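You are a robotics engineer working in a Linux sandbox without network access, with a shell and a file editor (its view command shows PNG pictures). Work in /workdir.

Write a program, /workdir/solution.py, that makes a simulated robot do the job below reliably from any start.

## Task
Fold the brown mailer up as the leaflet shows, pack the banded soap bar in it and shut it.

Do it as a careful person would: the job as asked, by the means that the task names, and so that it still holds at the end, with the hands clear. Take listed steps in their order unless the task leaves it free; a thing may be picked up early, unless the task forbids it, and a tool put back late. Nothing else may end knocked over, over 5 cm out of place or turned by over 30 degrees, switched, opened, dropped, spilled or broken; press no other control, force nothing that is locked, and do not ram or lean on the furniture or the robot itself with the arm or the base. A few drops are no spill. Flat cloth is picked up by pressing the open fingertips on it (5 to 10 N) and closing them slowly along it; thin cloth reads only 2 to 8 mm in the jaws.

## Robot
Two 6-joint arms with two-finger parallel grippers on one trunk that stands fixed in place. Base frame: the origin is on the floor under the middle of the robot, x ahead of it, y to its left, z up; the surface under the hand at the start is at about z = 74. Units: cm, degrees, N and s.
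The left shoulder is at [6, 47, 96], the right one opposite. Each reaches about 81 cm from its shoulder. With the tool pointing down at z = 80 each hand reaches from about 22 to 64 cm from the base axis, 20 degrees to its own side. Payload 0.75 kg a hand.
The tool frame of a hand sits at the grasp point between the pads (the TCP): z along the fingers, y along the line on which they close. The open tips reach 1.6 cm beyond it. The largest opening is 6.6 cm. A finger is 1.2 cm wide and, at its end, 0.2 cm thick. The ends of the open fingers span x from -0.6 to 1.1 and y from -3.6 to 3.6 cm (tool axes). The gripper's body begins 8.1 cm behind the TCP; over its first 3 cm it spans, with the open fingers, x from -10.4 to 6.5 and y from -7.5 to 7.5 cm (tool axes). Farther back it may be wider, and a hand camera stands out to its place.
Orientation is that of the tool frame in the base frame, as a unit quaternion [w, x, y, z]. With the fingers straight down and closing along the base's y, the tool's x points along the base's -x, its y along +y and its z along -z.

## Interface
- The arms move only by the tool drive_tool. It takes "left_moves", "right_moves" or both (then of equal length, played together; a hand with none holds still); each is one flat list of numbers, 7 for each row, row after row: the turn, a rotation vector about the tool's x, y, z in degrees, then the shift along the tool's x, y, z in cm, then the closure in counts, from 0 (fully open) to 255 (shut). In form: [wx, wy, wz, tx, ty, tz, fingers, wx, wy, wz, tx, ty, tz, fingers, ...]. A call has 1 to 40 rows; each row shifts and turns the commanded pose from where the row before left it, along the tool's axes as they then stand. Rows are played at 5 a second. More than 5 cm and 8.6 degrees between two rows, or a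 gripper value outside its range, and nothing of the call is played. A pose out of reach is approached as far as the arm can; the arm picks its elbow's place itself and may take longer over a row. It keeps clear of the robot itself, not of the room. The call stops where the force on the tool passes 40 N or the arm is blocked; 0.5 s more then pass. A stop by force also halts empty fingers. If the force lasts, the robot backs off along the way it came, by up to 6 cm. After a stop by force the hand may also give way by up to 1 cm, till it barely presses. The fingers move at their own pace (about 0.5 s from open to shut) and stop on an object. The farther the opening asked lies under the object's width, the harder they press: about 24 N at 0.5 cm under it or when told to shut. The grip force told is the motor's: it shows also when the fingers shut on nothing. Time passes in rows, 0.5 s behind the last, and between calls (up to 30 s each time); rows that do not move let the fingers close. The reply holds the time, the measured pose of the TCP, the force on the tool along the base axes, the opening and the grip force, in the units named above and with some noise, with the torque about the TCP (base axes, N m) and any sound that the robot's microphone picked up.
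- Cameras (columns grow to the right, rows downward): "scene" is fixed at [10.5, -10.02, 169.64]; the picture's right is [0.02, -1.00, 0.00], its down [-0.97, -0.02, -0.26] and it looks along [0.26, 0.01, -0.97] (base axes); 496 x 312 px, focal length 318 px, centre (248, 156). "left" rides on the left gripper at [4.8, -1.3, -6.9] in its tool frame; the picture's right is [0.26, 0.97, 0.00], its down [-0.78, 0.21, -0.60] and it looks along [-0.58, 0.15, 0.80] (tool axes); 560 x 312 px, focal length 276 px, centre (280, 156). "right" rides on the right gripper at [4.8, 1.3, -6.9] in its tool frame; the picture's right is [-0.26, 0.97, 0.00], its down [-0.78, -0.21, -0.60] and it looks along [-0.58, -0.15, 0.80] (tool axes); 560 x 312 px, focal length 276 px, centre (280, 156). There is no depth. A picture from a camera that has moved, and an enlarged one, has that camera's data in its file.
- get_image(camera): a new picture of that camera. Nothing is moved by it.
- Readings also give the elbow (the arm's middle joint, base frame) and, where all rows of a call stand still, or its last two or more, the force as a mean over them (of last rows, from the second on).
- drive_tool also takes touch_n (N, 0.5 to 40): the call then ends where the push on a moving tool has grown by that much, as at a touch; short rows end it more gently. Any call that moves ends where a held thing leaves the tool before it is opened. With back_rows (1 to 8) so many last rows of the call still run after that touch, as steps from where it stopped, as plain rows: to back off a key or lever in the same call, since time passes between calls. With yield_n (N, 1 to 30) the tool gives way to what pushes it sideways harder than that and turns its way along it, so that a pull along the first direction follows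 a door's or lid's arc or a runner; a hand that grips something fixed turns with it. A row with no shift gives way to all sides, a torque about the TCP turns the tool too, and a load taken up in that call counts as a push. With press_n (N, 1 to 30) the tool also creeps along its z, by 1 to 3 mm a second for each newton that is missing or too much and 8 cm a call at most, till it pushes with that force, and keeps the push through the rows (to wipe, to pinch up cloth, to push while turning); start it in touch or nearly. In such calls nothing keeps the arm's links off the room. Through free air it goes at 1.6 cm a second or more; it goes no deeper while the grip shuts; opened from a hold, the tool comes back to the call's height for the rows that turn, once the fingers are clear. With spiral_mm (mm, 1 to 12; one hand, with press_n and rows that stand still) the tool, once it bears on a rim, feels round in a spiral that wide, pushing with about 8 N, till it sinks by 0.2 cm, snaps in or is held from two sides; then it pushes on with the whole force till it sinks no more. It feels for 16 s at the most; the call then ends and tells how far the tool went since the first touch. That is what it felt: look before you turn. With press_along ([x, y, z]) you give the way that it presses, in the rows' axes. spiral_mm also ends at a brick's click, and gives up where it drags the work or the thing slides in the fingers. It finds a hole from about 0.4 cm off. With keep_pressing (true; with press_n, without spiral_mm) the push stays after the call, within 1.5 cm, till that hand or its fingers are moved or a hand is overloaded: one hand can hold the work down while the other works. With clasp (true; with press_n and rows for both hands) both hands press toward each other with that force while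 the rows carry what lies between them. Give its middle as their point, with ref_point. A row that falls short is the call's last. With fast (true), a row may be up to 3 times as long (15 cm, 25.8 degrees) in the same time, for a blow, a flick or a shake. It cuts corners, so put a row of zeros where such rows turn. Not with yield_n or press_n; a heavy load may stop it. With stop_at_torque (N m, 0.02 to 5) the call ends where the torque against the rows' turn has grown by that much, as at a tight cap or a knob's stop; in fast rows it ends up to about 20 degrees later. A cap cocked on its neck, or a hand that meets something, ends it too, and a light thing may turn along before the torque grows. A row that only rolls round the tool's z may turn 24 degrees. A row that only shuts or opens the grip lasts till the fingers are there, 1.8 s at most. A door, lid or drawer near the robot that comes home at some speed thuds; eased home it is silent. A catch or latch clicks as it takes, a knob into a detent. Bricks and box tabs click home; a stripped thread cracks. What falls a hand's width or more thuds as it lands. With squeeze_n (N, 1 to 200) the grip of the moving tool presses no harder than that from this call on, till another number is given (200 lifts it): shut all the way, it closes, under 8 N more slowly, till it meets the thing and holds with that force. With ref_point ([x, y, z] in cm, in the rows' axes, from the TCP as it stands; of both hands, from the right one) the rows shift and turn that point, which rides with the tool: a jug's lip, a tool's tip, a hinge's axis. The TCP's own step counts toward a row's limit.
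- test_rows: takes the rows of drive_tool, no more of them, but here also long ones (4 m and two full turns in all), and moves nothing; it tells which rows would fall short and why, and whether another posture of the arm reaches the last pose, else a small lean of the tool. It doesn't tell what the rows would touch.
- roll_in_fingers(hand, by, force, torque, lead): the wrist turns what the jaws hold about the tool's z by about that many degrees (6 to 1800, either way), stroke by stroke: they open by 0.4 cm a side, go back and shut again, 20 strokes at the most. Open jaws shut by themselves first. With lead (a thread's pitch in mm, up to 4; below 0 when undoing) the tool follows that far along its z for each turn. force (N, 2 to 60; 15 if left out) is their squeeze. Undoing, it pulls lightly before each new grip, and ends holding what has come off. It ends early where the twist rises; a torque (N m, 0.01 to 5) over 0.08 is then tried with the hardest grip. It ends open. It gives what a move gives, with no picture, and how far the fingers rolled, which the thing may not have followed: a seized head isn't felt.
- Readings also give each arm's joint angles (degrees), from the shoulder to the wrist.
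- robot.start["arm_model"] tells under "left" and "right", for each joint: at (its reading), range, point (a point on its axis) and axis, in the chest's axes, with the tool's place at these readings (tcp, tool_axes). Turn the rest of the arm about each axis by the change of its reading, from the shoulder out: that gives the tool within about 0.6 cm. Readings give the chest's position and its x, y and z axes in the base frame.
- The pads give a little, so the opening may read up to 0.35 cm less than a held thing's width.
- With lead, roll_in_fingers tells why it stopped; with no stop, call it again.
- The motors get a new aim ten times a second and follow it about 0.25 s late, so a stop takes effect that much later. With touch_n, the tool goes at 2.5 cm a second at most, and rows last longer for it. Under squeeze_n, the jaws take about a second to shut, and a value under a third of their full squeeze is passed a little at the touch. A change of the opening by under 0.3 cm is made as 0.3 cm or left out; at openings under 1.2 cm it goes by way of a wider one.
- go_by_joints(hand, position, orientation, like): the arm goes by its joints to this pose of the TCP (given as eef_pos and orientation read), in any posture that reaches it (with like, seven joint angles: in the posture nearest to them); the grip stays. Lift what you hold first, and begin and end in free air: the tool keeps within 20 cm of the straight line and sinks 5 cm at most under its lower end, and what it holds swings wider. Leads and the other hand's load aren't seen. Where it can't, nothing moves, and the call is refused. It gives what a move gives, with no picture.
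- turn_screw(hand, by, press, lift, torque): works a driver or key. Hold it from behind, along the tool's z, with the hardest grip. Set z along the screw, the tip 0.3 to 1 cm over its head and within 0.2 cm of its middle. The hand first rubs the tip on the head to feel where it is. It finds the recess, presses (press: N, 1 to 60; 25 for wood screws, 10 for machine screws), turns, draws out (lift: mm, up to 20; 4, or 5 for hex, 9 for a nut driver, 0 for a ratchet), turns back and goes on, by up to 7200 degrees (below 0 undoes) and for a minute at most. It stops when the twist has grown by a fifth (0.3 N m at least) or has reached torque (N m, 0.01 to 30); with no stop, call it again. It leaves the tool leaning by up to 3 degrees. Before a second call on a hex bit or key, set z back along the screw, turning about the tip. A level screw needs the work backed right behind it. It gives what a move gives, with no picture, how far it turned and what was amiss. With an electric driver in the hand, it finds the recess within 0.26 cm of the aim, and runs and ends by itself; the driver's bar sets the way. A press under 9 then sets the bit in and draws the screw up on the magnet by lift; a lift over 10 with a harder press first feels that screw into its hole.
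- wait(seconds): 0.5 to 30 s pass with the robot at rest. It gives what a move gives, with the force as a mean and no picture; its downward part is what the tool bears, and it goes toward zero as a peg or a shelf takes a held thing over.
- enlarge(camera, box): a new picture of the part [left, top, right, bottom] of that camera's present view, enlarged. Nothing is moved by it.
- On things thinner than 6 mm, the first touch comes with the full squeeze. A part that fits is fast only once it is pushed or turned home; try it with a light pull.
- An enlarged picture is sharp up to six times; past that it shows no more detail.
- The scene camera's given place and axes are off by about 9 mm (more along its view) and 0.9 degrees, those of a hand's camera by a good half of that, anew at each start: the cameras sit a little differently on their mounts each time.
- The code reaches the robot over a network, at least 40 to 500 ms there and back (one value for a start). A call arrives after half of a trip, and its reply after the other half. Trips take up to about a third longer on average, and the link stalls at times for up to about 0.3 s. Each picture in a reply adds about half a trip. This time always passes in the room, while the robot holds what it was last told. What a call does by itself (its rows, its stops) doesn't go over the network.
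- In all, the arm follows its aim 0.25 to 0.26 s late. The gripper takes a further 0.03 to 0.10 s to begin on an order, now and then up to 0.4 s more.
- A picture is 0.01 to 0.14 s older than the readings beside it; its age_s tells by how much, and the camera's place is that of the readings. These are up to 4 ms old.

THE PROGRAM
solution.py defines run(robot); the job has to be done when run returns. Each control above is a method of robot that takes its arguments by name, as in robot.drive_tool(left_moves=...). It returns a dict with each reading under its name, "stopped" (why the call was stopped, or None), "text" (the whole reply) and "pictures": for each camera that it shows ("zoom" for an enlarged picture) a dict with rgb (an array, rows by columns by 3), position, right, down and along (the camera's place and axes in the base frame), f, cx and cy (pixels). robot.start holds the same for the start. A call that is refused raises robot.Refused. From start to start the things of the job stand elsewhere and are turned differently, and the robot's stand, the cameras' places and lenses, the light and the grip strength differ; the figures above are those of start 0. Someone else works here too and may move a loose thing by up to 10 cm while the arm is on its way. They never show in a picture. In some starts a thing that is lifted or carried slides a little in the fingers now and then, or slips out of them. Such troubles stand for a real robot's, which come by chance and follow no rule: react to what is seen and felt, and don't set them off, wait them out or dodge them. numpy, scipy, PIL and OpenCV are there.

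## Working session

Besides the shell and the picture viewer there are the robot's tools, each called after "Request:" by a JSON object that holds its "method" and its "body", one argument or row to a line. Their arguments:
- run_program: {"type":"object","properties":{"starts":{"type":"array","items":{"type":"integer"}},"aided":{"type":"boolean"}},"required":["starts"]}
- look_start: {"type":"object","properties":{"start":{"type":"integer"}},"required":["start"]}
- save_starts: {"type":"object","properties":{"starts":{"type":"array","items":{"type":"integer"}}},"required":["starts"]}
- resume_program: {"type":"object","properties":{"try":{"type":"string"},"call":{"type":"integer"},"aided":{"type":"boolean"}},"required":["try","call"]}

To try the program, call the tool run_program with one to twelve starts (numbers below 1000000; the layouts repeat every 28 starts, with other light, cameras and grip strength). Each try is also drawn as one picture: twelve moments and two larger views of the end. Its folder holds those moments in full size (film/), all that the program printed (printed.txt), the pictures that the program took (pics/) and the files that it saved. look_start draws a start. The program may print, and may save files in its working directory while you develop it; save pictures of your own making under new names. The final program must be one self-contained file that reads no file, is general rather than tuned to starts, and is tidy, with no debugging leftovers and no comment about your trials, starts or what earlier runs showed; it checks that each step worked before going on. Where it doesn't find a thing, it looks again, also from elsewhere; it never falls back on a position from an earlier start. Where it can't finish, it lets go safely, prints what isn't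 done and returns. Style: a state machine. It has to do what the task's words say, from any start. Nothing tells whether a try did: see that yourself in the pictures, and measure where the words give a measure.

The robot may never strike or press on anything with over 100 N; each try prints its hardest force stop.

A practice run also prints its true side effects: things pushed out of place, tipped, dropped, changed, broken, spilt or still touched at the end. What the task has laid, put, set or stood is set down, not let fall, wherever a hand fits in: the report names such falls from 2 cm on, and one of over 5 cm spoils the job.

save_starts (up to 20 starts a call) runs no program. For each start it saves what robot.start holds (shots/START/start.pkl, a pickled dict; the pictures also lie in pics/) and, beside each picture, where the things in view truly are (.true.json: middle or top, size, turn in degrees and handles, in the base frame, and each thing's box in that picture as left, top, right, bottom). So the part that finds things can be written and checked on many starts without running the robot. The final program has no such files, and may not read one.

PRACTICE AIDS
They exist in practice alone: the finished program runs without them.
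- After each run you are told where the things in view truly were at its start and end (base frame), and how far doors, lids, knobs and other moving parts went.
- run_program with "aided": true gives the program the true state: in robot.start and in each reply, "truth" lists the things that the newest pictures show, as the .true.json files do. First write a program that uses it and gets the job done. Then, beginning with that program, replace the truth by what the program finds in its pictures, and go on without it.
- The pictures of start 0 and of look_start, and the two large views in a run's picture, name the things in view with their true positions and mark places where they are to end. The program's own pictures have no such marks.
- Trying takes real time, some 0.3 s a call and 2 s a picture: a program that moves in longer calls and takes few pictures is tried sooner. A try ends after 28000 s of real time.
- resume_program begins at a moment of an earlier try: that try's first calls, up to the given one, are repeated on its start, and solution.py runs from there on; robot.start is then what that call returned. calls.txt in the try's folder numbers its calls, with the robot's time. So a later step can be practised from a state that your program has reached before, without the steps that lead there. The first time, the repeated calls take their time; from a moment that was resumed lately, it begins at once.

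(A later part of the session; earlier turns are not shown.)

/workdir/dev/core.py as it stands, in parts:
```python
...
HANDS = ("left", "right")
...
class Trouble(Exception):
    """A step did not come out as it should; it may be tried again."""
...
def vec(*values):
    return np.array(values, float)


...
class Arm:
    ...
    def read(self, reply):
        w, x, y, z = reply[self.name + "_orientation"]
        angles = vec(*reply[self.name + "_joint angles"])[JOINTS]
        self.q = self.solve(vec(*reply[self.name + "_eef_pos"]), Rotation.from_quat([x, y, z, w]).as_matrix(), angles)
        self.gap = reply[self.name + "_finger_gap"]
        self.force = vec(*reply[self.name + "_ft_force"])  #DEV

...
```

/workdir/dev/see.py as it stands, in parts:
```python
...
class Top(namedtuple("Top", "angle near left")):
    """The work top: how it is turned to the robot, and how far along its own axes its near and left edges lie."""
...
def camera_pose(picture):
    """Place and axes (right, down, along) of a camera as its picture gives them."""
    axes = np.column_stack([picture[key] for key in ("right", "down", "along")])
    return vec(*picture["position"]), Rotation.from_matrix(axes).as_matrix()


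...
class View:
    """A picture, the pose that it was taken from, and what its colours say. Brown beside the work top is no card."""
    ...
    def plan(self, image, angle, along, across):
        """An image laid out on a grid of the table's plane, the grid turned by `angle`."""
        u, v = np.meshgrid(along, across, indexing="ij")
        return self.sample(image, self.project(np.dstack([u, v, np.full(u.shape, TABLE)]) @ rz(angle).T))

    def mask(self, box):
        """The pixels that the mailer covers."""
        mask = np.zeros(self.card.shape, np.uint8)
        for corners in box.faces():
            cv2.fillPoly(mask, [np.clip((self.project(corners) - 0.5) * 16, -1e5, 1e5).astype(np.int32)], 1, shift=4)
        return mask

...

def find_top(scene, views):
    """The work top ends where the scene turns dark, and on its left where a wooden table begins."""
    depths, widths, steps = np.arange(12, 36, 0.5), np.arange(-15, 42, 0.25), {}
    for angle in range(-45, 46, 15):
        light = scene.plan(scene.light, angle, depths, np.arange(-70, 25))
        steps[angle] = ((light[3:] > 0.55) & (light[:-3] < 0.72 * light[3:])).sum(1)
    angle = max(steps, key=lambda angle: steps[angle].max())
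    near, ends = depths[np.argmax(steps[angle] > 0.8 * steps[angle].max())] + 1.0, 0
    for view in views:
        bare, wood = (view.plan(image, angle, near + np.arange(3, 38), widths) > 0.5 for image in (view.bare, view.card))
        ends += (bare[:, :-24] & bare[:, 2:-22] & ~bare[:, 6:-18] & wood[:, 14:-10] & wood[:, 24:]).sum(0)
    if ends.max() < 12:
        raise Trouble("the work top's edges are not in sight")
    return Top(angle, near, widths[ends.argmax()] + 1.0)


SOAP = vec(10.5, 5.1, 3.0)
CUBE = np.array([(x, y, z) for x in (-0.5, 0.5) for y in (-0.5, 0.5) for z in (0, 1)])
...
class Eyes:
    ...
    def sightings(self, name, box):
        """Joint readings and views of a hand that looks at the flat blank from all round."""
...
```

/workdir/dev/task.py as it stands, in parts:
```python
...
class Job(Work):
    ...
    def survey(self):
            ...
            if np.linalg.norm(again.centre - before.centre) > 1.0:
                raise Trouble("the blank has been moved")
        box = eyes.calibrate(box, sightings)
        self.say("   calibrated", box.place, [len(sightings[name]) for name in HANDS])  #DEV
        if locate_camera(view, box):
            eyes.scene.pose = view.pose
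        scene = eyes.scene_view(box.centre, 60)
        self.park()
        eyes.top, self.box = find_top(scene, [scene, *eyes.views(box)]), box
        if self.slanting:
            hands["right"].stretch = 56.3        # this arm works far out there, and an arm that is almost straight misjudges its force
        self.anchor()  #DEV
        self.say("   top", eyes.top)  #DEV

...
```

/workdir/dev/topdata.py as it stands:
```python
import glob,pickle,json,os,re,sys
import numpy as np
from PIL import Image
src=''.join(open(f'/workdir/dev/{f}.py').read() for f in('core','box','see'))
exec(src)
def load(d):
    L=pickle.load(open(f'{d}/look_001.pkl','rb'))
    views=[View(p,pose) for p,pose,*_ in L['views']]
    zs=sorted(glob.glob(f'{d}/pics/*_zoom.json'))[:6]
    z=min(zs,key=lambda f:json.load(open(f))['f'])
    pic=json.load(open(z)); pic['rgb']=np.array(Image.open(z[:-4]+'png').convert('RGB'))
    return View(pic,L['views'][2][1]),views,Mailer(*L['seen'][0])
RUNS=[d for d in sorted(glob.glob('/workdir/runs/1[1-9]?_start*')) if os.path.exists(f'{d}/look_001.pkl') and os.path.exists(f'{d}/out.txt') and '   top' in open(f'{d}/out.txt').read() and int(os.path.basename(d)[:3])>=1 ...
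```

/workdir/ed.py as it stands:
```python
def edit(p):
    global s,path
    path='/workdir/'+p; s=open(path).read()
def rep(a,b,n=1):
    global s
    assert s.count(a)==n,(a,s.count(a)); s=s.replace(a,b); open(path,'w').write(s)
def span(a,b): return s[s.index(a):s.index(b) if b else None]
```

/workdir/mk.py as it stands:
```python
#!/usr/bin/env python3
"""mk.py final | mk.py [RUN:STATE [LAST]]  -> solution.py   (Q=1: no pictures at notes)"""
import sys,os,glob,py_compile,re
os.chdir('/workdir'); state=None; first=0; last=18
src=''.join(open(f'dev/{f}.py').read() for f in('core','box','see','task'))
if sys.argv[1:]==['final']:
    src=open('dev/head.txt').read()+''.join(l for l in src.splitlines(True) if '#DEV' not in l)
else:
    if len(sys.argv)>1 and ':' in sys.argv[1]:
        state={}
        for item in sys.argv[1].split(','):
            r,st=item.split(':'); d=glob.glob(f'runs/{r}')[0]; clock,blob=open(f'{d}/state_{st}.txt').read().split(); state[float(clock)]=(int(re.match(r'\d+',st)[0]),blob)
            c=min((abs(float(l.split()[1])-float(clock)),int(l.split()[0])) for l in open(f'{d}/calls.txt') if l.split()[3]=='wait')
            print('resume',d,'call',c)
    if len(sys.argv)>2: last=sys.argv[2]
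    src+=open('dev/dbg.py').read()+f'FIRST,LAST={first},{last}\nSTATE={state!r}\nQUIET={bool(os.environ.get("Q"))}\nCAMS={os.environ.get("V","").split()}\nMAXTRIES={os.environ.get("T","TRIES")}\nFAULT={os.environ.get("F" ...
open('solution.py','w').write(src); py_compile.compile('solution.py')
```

```bash
cd /workdir; cat >> dev/topdata.py <<'EOF'
def sights(d):
    out=[]
    for f,pose in pickle.load(open(f'/tmp/sight_{os.path.basename(d)}.pkl','rb')):
        pic=json.load(open(f)); pic['rgb']=np.array(Image.open(f[:-4]+'png').convert('RGB')); out.append(View(pic,pose))
    return out
EOF
cat > /tmp/t2.py <<'EOF'
exec(open('/workdir/dev/topdata.py').read())
for d in RUNS:
    scene,views,box=load(d); views=[scene,*views]; S=sights(d)
    depths, widths, ends = np.arange(12, 36, 0.5), np.arange(-15, 42, 0.25), {}
    woods=[view.card * (1 - view.mask(box)) for view in S]
    for angle in range(-45, 46, 15):
        ends[angle]=0
        for view,w in zip(S,woods):
            bare, wood = (view.plan(image, angle, np.arange(23, 60), widths) > 0.5 for image in (view.bare, w))
            ends[angle]+=((bare[:, :-24] & bare[:, 2:-22] & ~bare[:, 6:-18] & wood[:, 14:-10] & wood[:, 24:]).sum(0))
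    o=sorted(ends,key=lambda a:-ends[a].max()); angle=o[0]; k=ends[angle].argmax()
    st=0
    for v in S:
        light=v.plan(v.light,angle,depths,np.arange(-70,25)); bare=v.plan(v.bare,angle,depths,np.arange(-70,25))>0.5
        st=st+(bare[3:]&(light[3:] > 0.55) & (light[:-3] < 0.72 * light[3:])&(light[:-3]>0.15)).sum(1)
    old=re.findall(r'   top Top\((.*)\)',open(f'{d}/out.txt').read())[-1]
    print(os.path.basename(d).ljust(13),[(a,int(ends[a].max())) for a in o[:2]],widths[k]+1,depths[np.argmax(st>0.8*st.max())]+1,'|',re.sub('[a-z=]','',old),'|',' '.join(f'{x//10}' for x in st[6:30]))
EOF
python3 /tmp/t2.py
```

```text
117_start15   [(45, 37), (30, 9)] -2.5 25.0 | 45, 24.5, -2.25 | 0 0 0 1 1 1 0 1 0 1 1 1 1 1 1 2 4 14 22 16 4 1 1 0
117_start27   [(45, 65), (30, 18)] -1.0 24.5 | 45, 24.5, -0.75 | 1 1 1 1 0 1 1 1 1 1 1 1 1 2 2 2 2 13 12 10 3 1 1 0
120_start111  [(45, 68), (30, 17)] -1.0 25.0 | 45, 24.5, -0.75 | 0 0 0 0 0 0 0 1 1 1 2 2 2 1 1 1 1 5 9 8 2 1 2 2
120_start56   [(0, 139), (15, 26)] 23.75 13.5 | 0, 20.5, 24.0 | 0 2 7 9 7 4 0 1 1 3 2 0 0 0 0 0 0 1 1 1 1 0 0 0
120_start57   [(0, 110), (-15, 20)] 23.25 20.0 | 0, 19.5, 23.5 | 2 1 1 0 0 0 0 2 5 5 4 0 1 1 1 1 1 3 2 1 0 0 0 0
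120_start58   [(0, 89), (-15, 14)] 23.25 13.0 | 0, 17.5, 23.25 | 4 5 5 1 1 1 1 2 4 4 2 1 1 1 0 0 1 4 4 2 2 1 0 0
120_start60   [(0, 113), (-15, 23)] 24.5 21.0 | 0, 17.5, 24.5 | 2 2 2 0 0 0 0 1 2 2 3 1 1 1 0 0 0 1 1 1 0 0 0 0
120_start62   [(0, 72), (15, 17)] 19.25 19.5 | 0, 19.5, 19.5 | 0 0 0 0 0 0 0 4 4 4 1 0 0 1 1 1 2 2 1 1 1 1 1 1
120_start63   [(0, 63), (-15, 12)] 18.5 31.5 | 0, 17.0, 18.75 | 2 5 4 3 0 0 0 0 0 1 0 0 0 0 0 1 3 3 0 0 0 0 0 0
120_start66   [(0, 126), (-15, 21)] 28.25 16.5 | 0, 20.0, 28.75 | 3 6 7 2 0 1 1 1 3 3 2 0 0 0 0 0 0 0 0 0 1 2 1 0
120_start67   [(0, 113), (-15, 20)] 18.75 19.5 | 0, 19.5, 19.0 | 0 0 0 0 1 1 1 5 4 5 0 0 0 0 0 1 1 2 1 1 0 0 0 1
120_start76   [(0, 99), (15, 19)] 29.5 24.5 | 0, 20.0, 29.25 | 2 1 0 0 0 0 0 1 1 1 2 0 0 0 0 0 2 4 3 1 1 2 1 1
120_start81   [(0, 131), (-15, 27)] 24.25 24.5 | 0, 17.5, 24.0 | 1 0 0 0 0 0 0 0 2 2 4 0 0 0 1 1 4 6 4 1 1 0 0 0
120_start99   [(45, 28), (30, 9)] -2.75 24.5 | 45, 24.5, -2.25 | 0 0 0 0 0 0 0 0 0 1 1 1 1 1 1 1 3 13 16 11 5 1 1 1
132_start214  [(0, 116), (-15, 17)] 18.5 20.0 | 0, 19.5, 18.75 | 1 0 0 0 0 0 1 6 6 7 1 1 1 1 1 0 1 2 2 1 0 0 0 0
132_start218  [(0, 139), (-15, 20)] 24.25 13.0 | 0, 20.0, 24.0 | 1 1 0 0 0 1 1 1 1 0 0 0 1 0 0 0 3 5 2 1 1 1 0 0
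137_start218  [(0, 139), (-15, 19)] 24.25 13.0 | 0, 20.0, 24.0 | 1 1 0 0 0 0 1 1 1 1 0 0 0 0 0 0 3 5 3 1 1 1 0 0
137_start304  [(0, 108), (15, 17)] 18.5 19.0 | 0, 19.0, 18.25 | 0 0 0 0 0 0 4 5 5 0 1 1 1 1 1 1 2 1 1 1 1 1 1 1
137_start311  [(0, 150), (15, 21)] 24.25 16.5 | 0, 24.5, 24.25 | 2 2 1 0 0 0 0 1 1 1 1 0 1 0 0 0 1 2 0 1 2 2 2 2
137_start324  [(0, 119), (-15, 19)] 23.75 20.0 | 0, 20.0, 23.75 | 1 1 0 0 0 0 0 1 3 3 4 0 0 1 0 1 1 1 1 0 0 0 0 0
137_start332  [(0, 93), (15, 15)] 18.5 19.0 | 0, 16.5, 18.75 | 0 0 0 0 0 0 4 4 5 1 0 0 0 0 0 1 1 0 0 1 1 1 1 0
137_start335  [(45, 61), (30, 17)] -1.25 25.0 | 0, 16.5, -7.5 | 1 1 1 1 1 0 1 1 2 1 1 1 1 1 1 1 2 5 13 10 4 2 2 1
137_start337  [(0, 99), (-15, 24)] 23.25 19.5 | 0, 20.5, 23.5 | 1 1 0 0 0 0 0 4 3 4 2 0 0 1 1 1 2 4 3 1 0 0 1 1
137_start344  [(0, 121), (-15, 22)] 23.5 20.0 | 0, 19.5, 23.75 | 1 0 0 0 0 0 0 3 4 4 3 0 0 1 1 1 1 2 1 0 0 0 0 0
137_start351  [(45, 63), (30, 14)] -2.25 25.0 | 45, 25.0, -2.25 | 0 1 0 0 1 1 1 1 1 1 1 1 1 1 1 1 3 6 15 12 6 2 2 2
137_start362  [(0, 69), (15, 16)] 24.25 20.0 | 0, 20.0, 24.5 | 0 0 0 0 0 0 0 0 4 4 4 0 0 0 1 0 1 1 1 1 1 1 1 1
137_start368  [(0, 85), (15, 20)] 24.25 13.0 | 0, 20.5, 24.5 | 1 2 2 1 0 0 0 0 2 2 2 1 0 1 2 2 2 3 2 2 0 0 0 0
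137_start369  [(0, 149), (-15, 27)] 23.5 13.5 | 0, 18.0, 23.5 | 0 3 5 6 1 1 1 1 1 2 4 4 2 1 1 1 1 0 5 9 4 1 0 1
```

```bash
cd /workdir; cat > /tmp/t4.py <<'EOF'
exec(open('/workdir/dev/topdata.py').read())
out=[]
for n in range(300,380):
    f=f'/workdir/shots/{n}/start.pkl'
    if not os.path.exists(f): continue
    pic=pickle.load(open(f,'rb'))['pictures']['scene']; v=View(pic,camera_pose(pic)); angle=45*(n%28 in(15,27))
    depths=np.arange(12,36,0.5)
    light=v.plan(v.light,angle,depths,np.arange(-70,25)); st=((light[3:] > 0.55) & (light[:-3] < 0.72 * light[3:])).sum(1)
    out.append((depths[np.argmax(st>0.8*st.max())]+1,n,angle,int(st.max()),np.round(v.pose[0]).astype(int).tolist()))
print(sorted(o[0] for o in out if not o[2]))
for o in sorted(out):
    if o[2] or o[0]>22 or o[0]<16: print(o)
EOF
python3 /tmp/t4.py
```

```text
[np.float64(14.5), np.float64(16.5), np.float64(17.0), np.float64(17.0), np.float64(17.0), np.float64(17.0), np.float64(17.5), np.float64(17.5), np.float64(17.5), np.float64(17.5), np.float64(17.5), np.float64(18.0), np.float64(18.0), np.float64(18.0), np.float64(18.0), np.float64(18.0), np.float64(18.0), np.float64(18.5), np.float64(18.5), np.float64(18.5), np.float64(18.5), np.float64(18.5), np.float64(18.5), np.float64(18.5), np.float64(19.0), np.float64(19.0), np.float64(19.0), np.float64(19.0), np.float64(19.0), np.float64(19.5), np.float64(19.5), np.float64(19.5), np.float64(19.5), np.float64(19.5), np.float64(19.5), np.float64(19.5), np.float64(19.5), np.float64(19.5), np.float64(19.5), np.float64(19.5), np.float64(19.5), np.float64(19.5), np.float64(20.0), np.float64(20.0), np.float64(20.0), np.float64(20.0), np.float64(20.0), np.float64(20.0), np.float64(20.0), np.float64(20.0), np.float64(20.0), np.float64(20.0), np.float64(20.5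), np.float64(20.5), np.float64(20.5), np.float64(20.5), np.float64(20.5), np.float64(20.5), np.float64(20.5), np.float64(20.5), np.float64(20.5), np.float64(21.0), np.float64(21.0), np.float64(21.0), np.float64(21.0), np.float64(21.0), np.float64(21.0), np.float64(21.0), np.float64(21.5), np.float64(21.5), np.float64(21.5), np.float64(22.5), np.float64(22.5), np.float64(24.5)]
(np.float64(14.5), 345, 0, 27, [25, -28, 167])
(np.float64(20.5), 323, 45, 57, [29, -22, 197])
(np.float64(22.5), 326, 0, 69, [0, -36, 201])
(np.float64(22.5), 337, 0, 49, [-2, 81, 147])
(np.float64(23.5), 351, 45, 49, [41, -18, 171])
(np.float64(24.5), 311, 0, 44, [-17, -49, 131])
(np.float64(25.0), 335, 45, 41, [66, -45, 188])
(np.float64(25.0), 363, 45, 50, [47, -30, 197])
(np.float64(25.5), 307, 45, 48, [51, -38, 193])
(np.float64(25.5), 379, 45, 56, [22, -38, 193])
```

```bash
cd /workdir; cat > /tmp/e.py <<'EOF'
exec(open('/workdir/ed.py').read())
edit('dev/see.py')
s=open('dev/see.py').read()
a=s.index('def find_top('); b=s.index('SOAP = vec(')
new='''def find_top(box, scene, views):
    """The work top ends on its left where a wooden table begins, and toward the robot where the pictures turn dark."""
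    depths, widths = np.arange(12, 36, 0.5), np.arange(-15, 42, 0.25)
    ends, steps = dict.fromkeys(range(-45, 46, 15), 0), 0
    for view in (scene, *views):
        brown = view.card * (1 - view.mask(box))
        for angle in ends:
            bare, wood = (view.plan(image, angle, np.arange(23, 60), widths) > 0.5 for image in (view.bare, brown))
            ends[angle] += (bare[:, :-24] & bare[:, 2:-22] & ~bare[:, 6:-18] & wood[:, 14:-10] & wood[:, 24:]).sum(0)
    rival, angle = sorted(ends, key=lambda angle: ends[angle].max())[-2:]
    if ends[angle].max() < max(20, 1.5 * ends[rival].max()):
        raise Trouble("the work top's edges are not in sight")
    for view in (scene, *views) if angle else (scene,):      # a square edge is too like the robot's chest for the hand cameras
        light = view.plan(view.light, angle, depths, np.arange(-70, 25))
        steps += ((light[3:] > 0.55) & (light[:-3] < 0.72 * light[3:])).sum(1)
    return Top(angle, depths[np.argmax(steps > 0.8 * steps.max())] + 1.0, widths[ends[angle].argmax()] + 1.0)


'''
open('dev/see.py','w').write(s[:a]+new+s[b:])
t=open('dev/task.py').read()
old="        eyes.top, self.box = find_top(scene, [scene, *eyes.views(box)]), box\n"
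assert old in t
open('dev/task.py','w').write(t.replace(old,"        eyes.top = find_top(box, scene, eyes.views(box) + [view for name in HANDS for _, view in sightings[name]])\n        self.box = box\n"))
EOF
python3 /tmp/e.py; grep -n "find_top" dev/see.py dev/task.py; cat > /tmp/t5.py <<'EOF'
exec(open('/workdir/dev/topdata.py').read())
import time
for d in RUNS:
    scene,views,box=load(d); S=sights(d); t=time.time()
    top=find_top(box,scene,views+S)
    old=re.findall(r'   top Top\((.*)\)',open(f'{d}/out.txt').read())[-1]
    print(os.path.basename(d)[9:],*top,'|',re.sub('[a-z=,]','',old),end=';  ')
print(time.time()-t)
EOF
python3 /tmp/t5.py
```

```text
dev/see.py:223:def find_top(box, scene, views):
dev/task.py:298:        eyes.top = find_top(box, scene, eyes.views(box) + [view for name in HANDS for _, view in sightings[name]])
15 45 24.5 -2.0 | 45 24.5 -2.25;  27 45 24.5 -1.0 | 45 24.5 -0.75;  111 45 24.5 -0.75 | 45 24.5 -0.75;  56 0 20.5 24.0 | 0 20.5 24.0;  57 0 19.5 23.5 | 0 19.5 23.5;  58 0 17.5 23.25 | 0 17.5 23.25;  60 0 17.5 24.5 | 0 17.5 24.5;  62 0 19.5 19.5 | 0 19.5 19.5;  63 0 17.0 18.75 | 0 17.0 18.75;  66 0 20.0 28.5 | 0 20.0 28.75;  67 0 19.5 18.75 | 0 19.5 19.0;  76 0 20.0 29.25 | 0 20.0 29.25;  81 0 17.5 24.25 | 0 17.5 24.0;  99 45 24.5 -2.25 | 45 24.5 -2.25;  214 0 19.5 18.75 | 0 19.5 18.75;  218 0 20.0 24.25 | 0 20.0 24.0;  218 0 20.0 24.25 | 0 20.0 24.0;  304 0 19.0 18.5 | 0 19.0 18.25;  311 0 24.5 24.25 | 0 24.5 24.25;  324 0 20.0 23.75 | 0 20.0 23.75;  332 0 16.5 18.5 | 0 16.5 18.75;  335 45 25.0 -1.0 | 0 16.5 -7.5;  337 0 20.5 23.25 | 0 20.5 23.5;  344 0 19.5 23.75 | 0 19.5 23.75;  351 45 25.0 -2.25 | 45 25.0 -2.25;  362 0 20.0 24.5 | 0 20.0 24.5;  368 0 20.5 24.25 | 0 20.5 24.5;  369 0 18.0 23.5 | 0 18.0 23.5;  0.3167903423309326
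```

```bash
cd /workdir; Q=1 ./mk.py; cat res.py
```

```text
#!/usr/bin/env python3
"""res.py [RUN]: retries, troubles and result of each start of a run"""
import sys,glob,re,os
runs=sorted(glob.glob('/workdir/runs/*')); n=sys.argv[1] if len(sys.argv)>1 else os.path.basename(runs[-1])[:3]
for d in sorted(glob.glob(f'/workdir/runs/{n}*')):
    print('#',os.path.basename(d))
    if not os.path.exists(d+'/out.txt'): print(open(d+'/printed.txt').read()); continue
    L=open(d+'/out.txt').read().splitlines(); last=''
    for i,l in enumerate(L):
        if l.startswith('['): last=l
        if '(try' in l: print('   ',last[:170]); print(l)
        elif l.startswith(('TROUBLE','END','   calibrated')) or ('!!' in l and 'click' not in l): print(l[:170])
        elif l.startswith('RESULT'): print('   ',last[:170]); print(l)
```

Request:
{"method": "run_program", "body": {
  "starts": [335,307,323,363,379],
  "aided": true
}}

```text
start 335: the program ran to its end; ended at 1259 s after 647 calls; force stops 0; side effects: none; picture: runs/138_start335/film.png
truly, at the start (base frame, cm): brown mailer middle [39.6, 7.7, 74.1], turned -55.0 degrees; banded soap bar middle [64.4, -12.0, 75.5], turned -128.0 degrees; brown mailer inside top [40.0, 7.9, 74.3], turned -55.0 degrees; brown mailer left back ear middle [39.9, 20.9, 74.1], turned to 0.0 degrees (shut 90.0, open 0.0); brown mailer left outer wall middle [33.0, 17.2, 74.1], turned to -0.0 degrees (shut 90.0, open 0.0); brown mailer left wall top middle [31.2, 19.8, 74.1], turned to -0.0 degrees (shut 90.0, open 0.0); brown mailer left inner wall middle [29.5, 22.2, 74.1], turned to -0.0 degrees (shut 90.0, open 0.0); brown mailer left lid wing middle [47.0, 24.6, 74.1], turned to 0.0 degrees (shut 90.0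, open 0.0); brown mailer left front ear middle [27.1, 12.1, 74.1], turned to -0.0 degrees (shut 90.0, open 0.0); brown mailer back wall middle [46.1, 12.2, 74.1], turned to -0.0 degrees (shut 90.0, open 0.0); brown mailer lid middle [52.5, 16.6, 74.1], turned to -0.0 degrees (shut 90.0, open 0.0); brown mailer front wall middle [33.2, 3.2, 74.1], turned to 0.0 degrees (shut 90.0, open 0.0); brown mailer tuck flap middle [58.5, 20.8, 74.1], turned to -0.0 degrees (shut 90.0, open 0.0); brown mailer right back ear middle [52.1, 3.3, 74.1], turned to 0.0 degrees (shut 90.0, open 0.0); brown mailer right outer wall middle [46.2, -1.8, 74.1], turned to -0.0 degrees (shut 90.0, open 0.0); brown mailer right lid wing middle [58.0, 8.7, 74.1], turned to 0.0 degrees (shut 90.0, open 0.0)
truly, at the end (base frame, cm): brown mailer right wall top middle [35.4, -1.5, 79.7], turned to 81.2 degrees (shut 90.0, open 0.0); brown mailer right outer wall middle [35.3, -1.8, 76.9], turned to 89.6 degrees (shut 90.0, open 0.0); brown mailer left wall top middle [37.4, 15.4, 79.7], turned to 81.3 degrees (shut 90.0, open 0.0); brown mailer right inner wall middle [35.4, -1.1, 77.1], turned to 98.0 degrees (shut 90.0, open 0.0); brown mailer right lid wing middle [35.5, -0.7, 77.4], turned to 89.4 degrees (shut 90.0, open 0.0); brown mailer left outer wall middle [37.4, 15.8, 76.9], turned to 89.6 degrees (shut 90.0, open 0.0); brown mailer left inner wall middle [37.4, 15.1, 77.1], turned to 97.9 degrees (shut 90.0, open 0.0); brown mailer lid middle [36.4, 7.0, 79.4], turned to 91.3 degrees (shut 90.0, open 0.0); brown mailer back wall middle [41.4, 6.4, 76.9], turned to 91.4 degrees (shut 90.0, open 0.0); guest soap middle [66.1, -21.4, 76.7], turned -40.0 degrees; brown mailer front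 wall middle [31.2, 7.6, 76.9], turned to 89.1 degrees (shut 90.0, open 0.0); guest soap middle [70.6, -17.1, 76.7], turned -47.0 degrees; guest soap middle [74.8, -12.9, 76.7], turned -43.0 degrees; mailer leaflet middle [77.7, 34.8, 87.3], turned -49.0 degrees
truly, parts that move: brown mailer left back ear turns from 90 (shut) to 0 (open) degrees: 0 at the start, -35 to 139.8 on the way, 89.5 at the end; brown mailer left outer wall turns from 90 (shut) to 0 (open) degrees: -0 at the start, -0 to 90.5 on the way, 89.6 at the end; brown mailer left wall top turns from 90 (shut) to 0 (open) degrees: -0 at the start, -0 to 98 on the way, 81.3 at the end; brown mailer left inner wall turns from 90 (shut) to 0 (open) degrees: -0 at the start, -0.1 to 110.2 on the way, 97.9 at the end; brown mailer left lid wing turns from 90 (shut) to 0 (open) degrees: 0 at the start, -1.3 to 163.6 on the way, 94.2 at the end; brown mailer left front ear turns from 90 (shut) to 0 (open) degrees: -0 at the start, -11.1 to 146.7 on the way, 89.4 at the end; brown mailer back wall turns from 90 (shut) to 0 (open) degrees: -0 at the start, -0 to 150 on the way, 91.4 at the end; brown mailer lid turns from 90 (shut) to 0 (open) degrees: -0 at the start, -74.5 to 91.3 on the way, 91.3 at the end

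start 307: the program ran to its end; ended at 1230 s after 622 calls; force stops 0; side effects: none; picture: runs/138_start307/film.png
truly, at the start (base frame, cm): brown mailer middle [39.6, 7.7, 74.1], turned -55.0 degrees; banded soap bar middle [64.4, -12.1, 75.5], turned -128.0 degrees; brown mailer inside top [40.0, 7.9, 74.3], turned -55.0 degrees; brown mailer left back ear middle [39.9, 20.9, 74.1], turned to 0.0 degrees (shut 90.0, open 0.0); brown mailer left outer wall middle [33.0, 17.2, 74.1], turned to -0.0 degrees (shut 90.0, open 0.0); brown mailer left wall top middle [31.2, 19.7, 74.1], turned to -0.0 degrees (shut 90.0, open 0.0); brown mailer left lid wing middle [47.0, 24.6, 74.1], turned to 0.0 degrees (shut 90.0, open 0.0); brown mailer left inner wall middle [29.5, 22.2, 74.1], turned to -0.0 degrees (shut 90.0, open 0.0); brown mailer back wall middle [46.1, 12.2, 74.1], turned to -0.0 degrees (shut 90.0, open 0.0); brown mailer lid middle [52.5, 16.6, 74.1], turned to -0.0 degrees (shut 90.0, open 0.0); brown mailer left front ear middle [27.1, 12.1, 74.1], turned to -0.0 degrees (shut 90.0, open 0.0); brown mailer front wall middle [33.2, 3.2, 74.1], turned to 0.0 degrees (shut 90.0, open 0.0); brown mailer tuck flap middle [58.5, 20.8, 74.1], turned to -0.0 degrees (shut 90.0, open 0.0); brown mailer right back ear middle [52.1, 3.3, 74.1], turned to 0.0 degrees (shut 90.0, open 0.0); brown mailer right lid wing middle [58.0, 8.7, 74.1], turned to 0.0 degrees (shut 90.0, open 0.0); brown mailer right outer wall middle [46.2, -1.8, 74.1], turned to -0.0 degrees (shut 90.0, open 0.0)
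truly, at the end (base frame, cm): brown mailer right wall top middle [34.5, -1.2, 79.7], turned to 79.9 degrees (shut 90.0, open 0.0); brown mailer left wall top middle [36.7, 15.6, 79.7], turned to 83.6 degrees (shut 90.0, open 0.0); brown mailer right outer wall middle [34.4, -1.6, 76.9], turned to 89.6 degrees (shut 90.0, open 0.0); brown mailer left outer wall middle [36.8, 16.0, 76.9], turned to 89.5 degrees (shut 90.0, open 0.0); brown mailer right inner wall middle [34.5, -0.9, 77.1], turned to 99.3 degrees (shut 90.0, open 0.0); brown mailer right lid wing middle [34.7, -0.4, 77.4], turned to 90.8 degrees (shut 90.0, open 0.0); brown mailer left inner wall middle [36.7, 15.3, 77.1], turned to 95.6 degrees (shut 90.0, open 0.0); brown mailer lid middle [35.6, 7.2, 79.4], turned to 91.3 degrees (shut 90.0, open 0.0); brown mailer back wall middle [40.6, 6.5, 76.9], turned to 91.4 degrees (shut 90.0, open 0.0); brown mailer front wall middle [30.5, 7.9, 76.9], turned to 89.1 degrees (shut 90.0, open 0.0); guest soap middle [66.2, -21.4, 76.7], turned -41.0 degrees; guest soap middle [70.6, -17.1, 76.7], turned -47.0 degrees; mailer leaflet middle [77.7, 34.8, 87.3], turned -49.0 degrees; guest soap middle [74.8, -12.9, 76.7], turned -43.0 degrees
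truly, parts that move: brown mailer left back ear turns from 90 (shut) to 0 (open) degrees: 0 at the start, -38 to 139.8 on the way, 89.5 at the end; brown mailer left outer wall turns from 90 (shut) to 0 (open) degrees: -0 at the start, -0 to 90.5 on the way, 89.5 at the end; brown mailer left wall top turns from 90 (shut) to 0 (open) degrees: -0 at the start, -0 to 97.3 on the way, 83.6 at the end; brown mailer left lid wing turns from 90 (shut) to 0 (open) degrees: 0 at the start, -0.6 to 161.6 on the way, 93.1 at the end; brown mailer left inner wall turns from 90 (shut) to 0 (open) degrees: -0 at the start, -0 to 109.9 on the way, 95.6 at the end; brown mailer back wall turns from 90 (shut) to 0 (open) degrees: -0 at the start, -0 to 150.8 on the way, 91.4 at the end; brown mailer lid turns from 90 (shut) to 0 (open) degrees: -0 at the start, -74.6 to 91.3 on the way, 91.3 at the end; brown mailer left front ear turns from 90 (shut) to 0 (open) degrees: -0 at the start, -8.3 to 146.9 on the way, 89.4 at the end
held up left [ 0.02  0.08 -0.54] 937.6

start 323: the program ran to its end; ended at 1313 s after 612 calls; force stops 0; side effects: none; picture: runs/138_start323/film.png
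truly, at the start (base frame, cm): brown mailer middle [42.1, 7.3, 74.1], turned -63.0 degrees; banded soap bar middle [62.3, -13.3, 75.5], turned 25.0 degrees; brown mailer inside top [42.5, 7.5, 74.3], turned -63.0 degrees; brown mailer left wall top middle [35.5, 20.4, 74.1], turned to -0.0 degrees (shut 90.0, open 0.0); brown mailer left outer wall middle [36.9, 17.7, 74.1], turned to -0.0 degrees (shut 90.0, open 0.0); brown mailer left inner wall middle [34.1, 23.1, 74.1], turned to -0.0 degrees (shut 90.0, open 0.0); brown mailer left back ear middle [44.2, 20.4, 74.1], turned to 0.0 degrees (shut 90.0, open 0.0); brown mailer left front ear middle [30.4, 13.4, 74.1], turned to -0.0 degrees (shut 90.0, open 0.0); brown mailer left lid wing middle [51.7, 23.1, 74.1], turned to 0.0 degrees (shut 90.0, open 0.0); brown mailer back wall middle [49.2, 10.9, 74.1], turned to -0.0 degrees (shut 90.0, open 0.0); brown mailer front wall middle [35.1, 3.8, 74.1], turned to 0.0 degrees (shut 90.0, open 0.0); brown mailer lid middle [56.1, 14.4, 74.1], turned to -0.0 degrees (shut 90.0, open 0.0); brown mailer tuck flap middle [62.7, 17.8, 74.1], turned to -0.0 degrees (shut 90.0, open 0.0); brown mailer right back ear middle [53.9, 1.3, 74.1], turned to 0.0 degrees (shut 90.0, open 0.0); brown mailer right outer wall middle [47.4, -3.0, 74.1], turned to -0.0 degrees (shut 90.0, open 0.0); brown mailer right lid wing middle [60.5, 5.8, 74.1], turned to 0.0 degrees (shut 90.0, open 0.0)
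truly, at the end (base frame, cm): brown mailer right wall top middle [35.0, -0.7, 79.7], turned to 81.0 degrees (shut 90.0, open 0.0); brown mailer left wall top middle [36.7, 16.2, 79.7], turned to 81.8 degrees (shut 90.0, open 0.0); brown mailer right outer wall middle [34.9, -1.1, 76.9], turned to 89.6 degrees (shut 90.0, open 0.0); brown mailer left outer wall middle [36.8, 16.6, 76.9], turned to 89.5 degrees (shut 90.0, open 0.0); brown mailer right inner wall middle [35.0, -0.3, 77.1], turned to 98.1 degrees (shut 90.0, open 0.0); brown mailer right lid wing middle [35.1, 0.1, 77.4], turned to 90.1 degrees (shut 90.0, open 0.0); brown mailer left inner wall middle [36.7, 15.8, 77.1], turned to 97.4 degrees (shut 90.0, open 0.0); brown mailer lid middle [35.9, 7.7, 79.4], turned to 91.3 degrees (shut 90.0, open 0.0); brown mailer back wall middle [40.9, 7.2, 76.9], turned to 91.4 degrees (shut 90.0, open 0.0); guest soap middle [66.3, -21.4, 76.7], turned -42.0 degrees; brown mailer front wall middle [30.7, 8.3, 76.9], turned to 89.1 degrees (shut 90.0, open 0.0); brown mailer tuck flap middle [31.0, 8.3, 76.8], turned to 88.2 degrees (shut 90.0, open 0.0); guest soap middle [70.6, -17.1, 76.7], turned -47.0 degrees; guest soap middle [74.8, -12.9, 76.7], turned -43.0 degrees; mailer leaflet middle [80.4, 32.0, 87.3], turned -42.0 degrees
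truly, parts that move: brown mailer left wall top turns from 90 (shut) to 0 (open) degrees: -0 at the start, -0.2 to 97.3 on the way, 81.8 at the end; brown mailer left outer wall turns from 90 (shut) to 0 (open) degrees: -0 at the start, -1.8 to 90.5 on the way, 89.5 at the end; brown mailer left inner wall turns from 90 (shut) to 0 (open) degrees: -0 at the start, -0.1 to 110.9 on the way, 97.4 at the end; brown mailer left back ear turns from 90 (shut) to 0 (open) degrees: 0 at the start, -29.8 to 139.3 on the way, 89.5 at the end; brown mailer left front ear turns from 90 (shut) to 0 (open) degrees: -0 at the start, -11.6 to 148.5 on the way, 89.4 at the end; brown mailer left lid wing turns from 90 (shut) to 0 (open) degrees: 0 at the start, -0.2 to 163.8 on the way, 94.1 at the end; brown mailer back wall turns from 90 (shut) to 0 (open) degrees: -0 at the start, -0 to 148.7 on the way, 91.4 at the end; brown mailer front wall turns from 90 (shut) to 0 (open) degrees: 0 at the start, 0 to 140.3 on the way, 89.1 at the end

start 363: the program ran to its end; ended at 1296 s after 638 calls; force stops 0; side effects: none; picture: runs/138_start363/film.png
truly, at the start (base frame, cm): brown mailer middle [39.6, 7.7, 74.1], turned -55.0 degrees; banded soap bar middle [64.4, -12.0, 75.5], turned -128.0 degrees; brown mailer inside top [40.0, 7.9, 74.3], turned -55.0 degrees; brown mailer left outer wall middle [33.0, 17.2, 74.1], turned to -0.0 degrees (shut 90.0, open 0.0); brown mailer left wall top middle [31.2, 19.8, 74.1], turned to -0.0 degrees (shut 90.0, open 0.0); brown mailer left front ear middle [27.1, 12.1, 74.1], turned to -0.0 degrees (shut 90.0, open 0.0); brown mailer left inner wall middle [29.5, 22.2, 74.1], turned to -0.0 degrees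 (shut 90.0, open 0.0); brown mailer left back ear middle [39.9, 20.9, 74.1], turned to 0.0 degrees (shut 90.0, open 0.0); brown mailer front wall middle [33.2, 3.2, 74.1], turned to 0.0 degrees (shut 90.0, open 0.0); brown mailer back wall middle [46.1, 12.2, 74.1], turned to -0.0 degrees (shut 90.0, open 0.0); brown mailer left lid wing middle [47.0, 24.6, 74.1], turned to 0.0 degrees (shut 90.0, open 0.0); brown mailer lid middle [52.5, 16.6, 74.1], turned to -0.0 degrees (shut 90.0, open 0.0); brown mailer right front ear middle [39.4, -5.5, 74.1], turned to -0.0 degrees (shut 90.0, open 0.0); brown mailer right outer wall middle [46.2, -1.8, 74.1], turned to -0.0 degrees (shut 90.0, open 0.0); brown mailer right back ear middle [52.1, 3.3, 74.1], turned to 0.0 degrees (shut 90.0, open 0.0); brown mailer right wall top middle [48.0, -4.4, 74.1], turned to -0.0 degrees (shut 90.0, open 0.0)
truly, at the end (base frame, cm): brown mailer right wall top middle [34.9, -1.1, 79.7], turned to 81.3 degrees (shut 90.0, open 0.0); brown mailer left wall top middle [37.6, 15.7, 79.7], turned to 80.6 degrees (shut 90.0, open 0.0); brown mailer right outer wall middle [34.9, -1.4, 76.9], turned to 89.6 degrees (shut 90.0, open 0.0); brown mailer right inner wall middle [35.0, -0.7, 77.1], turned to 97.9 degrees (shut 90.0, open 0.0); brown mailer left outer wall middle [37.7, 16.1, 76.9], turned to 89.6 degrees (shut 90.0, open 0.0); brown mailer right lid wing middle [35.1, -0.3, 77.4], turned to 88.9 degrees (shut 90.0, open 0.0); brown mailer left inner wall middle [37.6, 15.4, 77.1], turned to 98.5 degrees (shut 90.0, open 0.0); brown mailer lid middle [36.3, 7.3, 79.4], turned to 91.3 degrees (shut 90.0, open 0.0); brown mailer back wall middle [41.3, 6.5, 76.9], turned to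 91.3 degrees (shut 90.0, open 0.0); guest soap middle [65.6, -21.4, 76.7], turned -35.0 degrees; brown mailer front wall middle [31.1, 8.2, 76.9], turned to 89.1 degrees (shut 90.0, open 0.0); guest soap middle [70.6, -17.1, 76.7], turned -47.0 degrees; mailer leaflet middle [77.7, 34.8, 87.3], turned -49.0 degrees; guest soap middle [74.8, -12.9, 76.7], turned -43.0 degrees
truly, parts that move: brown mailer left outer wall turns from 90 (shut) to 0 (open) degrees: -0 at the start, -1.3 to 90.5 on the way, 89.6 at the end; brown mailer left wall top turns from 90 (shut) to 0 (open) degrees: -0 at the start, -0.1 to 96.9 on the way, 80.6 at the end; brown mailer left front ear turns from 90 (shut) to 0 (open) degrees: -0 at the start, -8.7 to 148.5 on the way, 89.4 at the end; brown mailer left inner wall turns from 90 (shut) to 0 (open) degrees: -0 at the start, -0.1 to 111 on the way, 98.5 at the end; brown mailer left back ear turns from 90 (shut) to 0 (open) degrees: 0 at the start, -31.3 to 141.4 on the way, 89.5 at the end; brown mailer front wall turns from 90 (shut) to 0 (open) degrees: 0 at the start, 0 to 138.9 on the way, 89.1 at the end; brown mailer back wall turns from 90 (shut) to 0 (open) degrees: -0 at the start, -0 to 149.1 on the way, 91.3 at the end; brown mailer left lid wing turns from 90 (shut) to 0 (open) degrees: 0 at the start, -0.8 to 163.5 on the way, 94.5 at the end
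held up right [-0.21 -0.1  -0.61] 917.7

start 379: the program ran to its end; ended at 1273 s after 691 calls; force stops 0; side effects: none; picture: runs/138_start379/film.png
truly, at the start (base frame, cm): brown mailer middle [42.1, 7.3, 74.1], turned -63.0 degrees; banded soap bar middle [62.3, -13.3, 75.5], turned 25.0 degrees; brown mailer inside top [42.5, 7.5, 74.3], turned -63.0 degrees; brown mailer left outer wall middle [36.9, 17.7, 74.1], turned to -0.0 degrees (shut 90.0, open 0.0); brown mailer left wall top middle [35.5, 20.4, 74.1], turned to -0.0 degrees (shut 90.0, open 0.0); brown mailer left inner wall middle [34.1, 23.1, 74.1], turned to -0.0 degrees (shut 90.0, open 0.0); brown mailer left back ear middle [44.2, 20.4, 74.1], turned to 0.0 degrees (shut 90.0, open 0.0); brown mailer left front ear middle [30.4, 13.4, 74.1], turned to -0.0 degrees (shut 90.0, open 0.0); brown mailer back wall middle [49.2, 10.9, 74.1], turned to -0.0 degrees (shut 90.0, open 0.0); brown mailer front wall middle [35.1, 3.8, 74.1], turned to 0.0 degrees (shut 90.0, open 0.0); brown mailer left lid wing middle [51.7, 23.1, 74.1], turned to 0.0 degrees (shut 90.0, open 0.0); brown mailer lid middle [56.1, 14.4, 74.1], turned to -0.0 degrees (shut 90.0, open 0.0); brown mailer right outer wall middle [47.4, -3.0, 74.1], turned to -0.0 degrees (shut 90.0, open 0.0); brown mailer right back ear middle [53.9, 1.3, 74.1], turned to 0.0 degrees (shut 90.0, open 0.0); brown mailer right front ear middle [40.1, -5.7, 74.1], turned to -0.0 degrees (shut 90.0, open 0.0); brown mailer tuck flap middle [62.6, 17.8, 74.1], turned to -0.0 degrees (shut 90.0, open 0.0)
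truly, at the end (base frame, cm): brown mailer middle [35.5, 8.7, 74.1], turned -99.0 degrees; banded soap bar middle [63.7, -7.1, 75.5], turned 25.0 degrees; brown mailer inside top [35.9, 8.6, 74.3], turned -99.0 degrees; brown mailer right lid wing middle [42.6, -2.3, 83.3], turned to 0.0 degrees (shut 90.0, open 0.0); brown mailer left wall top middle [36.8, 17.1, 79.7], turned to 81.3 degrees (shut 90.0, open 0.0); brown mailer right wall top middle [34.2, 0.2, 79.7], turned to 80.2 degrees (shut 90.0, open 0.0); brown mailer left lid wing middle [45.7, 16.9, 83.3], turned to 0.0 degrees (shut 90.0, open 0.0); brown mailer left front ear middle [33.9, 17.5, 76.8], turned to 89.4 degrees (shut 90.0, open 0.0); brown mailer left outer wall middle [36.9, 17.4, 76.9], turned to 89.5 degrees (shut 90.0, open 0.0); brown mailer left inner wall middle [36.7, 16.7, 77.1], turned to 97.9 degrees (shut 90.0, open 0.0); brown mailer right outer wall middle [34.1, -0.1, 76.9], turned to 89.6 degrees (shut 90.0, open 0.0); brown mailer right inner wall middle [34.2, 0.6, 77.1], turned to 98.9 degrees (shut 90.0, open 0.0); brown mailer left back ear middle [39.7, 16.6, 76.8], turned to 89.4 degrees (shut 90.0, open 0.0); brown mailer lid middle [44.1, 7.3, 83.2], turned to -43.5 degrees (shut 90.0, open 0.0); brown mailer tuck flap middle [49.2, 6.5, 88.5], turned to 0.9 degrees (shut 90.0, open 0.0); brown mailer front wall middle [30.4, 9.5, 76.9], turned to 89.0 degrees (shut 90.0, open 0.0)
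truly, parts that move: brown mailer left outer wall turns from 90 (shut) to 0 (open) degrees: -0 at the start, -0 to 90.5 on the way, 89.5 at the end; brown mailer left wall top turns from 90 (shut) to 0 (open) degrees: -0 at the start, -0 to 97.1 on the way, 81.3 at the end; brown mailer left inner wall turns from 90 (shut) to 0 (open) degrees: -0 at the start, -0 to 110.2 on the way, 97.9 at the end; brown mailer left back ear turns from 90 (shut) to 0 (open) degrees: 0 at the start, -29.5 to 143 on the way, 89.4 at the end; brown mailer left front ear turns from 90 (shut) to 0 (open) degrees: -0 at the start, -11 to 146.6 on the way, 89.4 at the end; brown mailer back wall turns from 90 (shut) to 0 (open) degrees: -0 at the start, -0 to 148.7 on the way, 89.1 at the end; brown mailer front wall turns from 90 (shut) to 0 (open) degrees: 0 at the start, 0 to 140 on the way, 89 at the end; brown mailer left lid wing turns from 90 (shut) to 0 (open) degrees: 0 at the start, 0 to 0 on the way, 0 at the end
held up right [0.18 0.1  0.47] 343.0
roll the left wall in: the mailer is not where it was
pack the soap bar: the soap bar has been moved
pack the soap bar: the soap bar is not in sight
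pack the soap bar: the soap bar is not in sight
pack the soap bar: the soap bar is not in sight
pack the soap bar: the soap bar is not in sight
pack the soap bar: the soap bar is not in sight
pack the soap bar: the soap bar is not in sight
```

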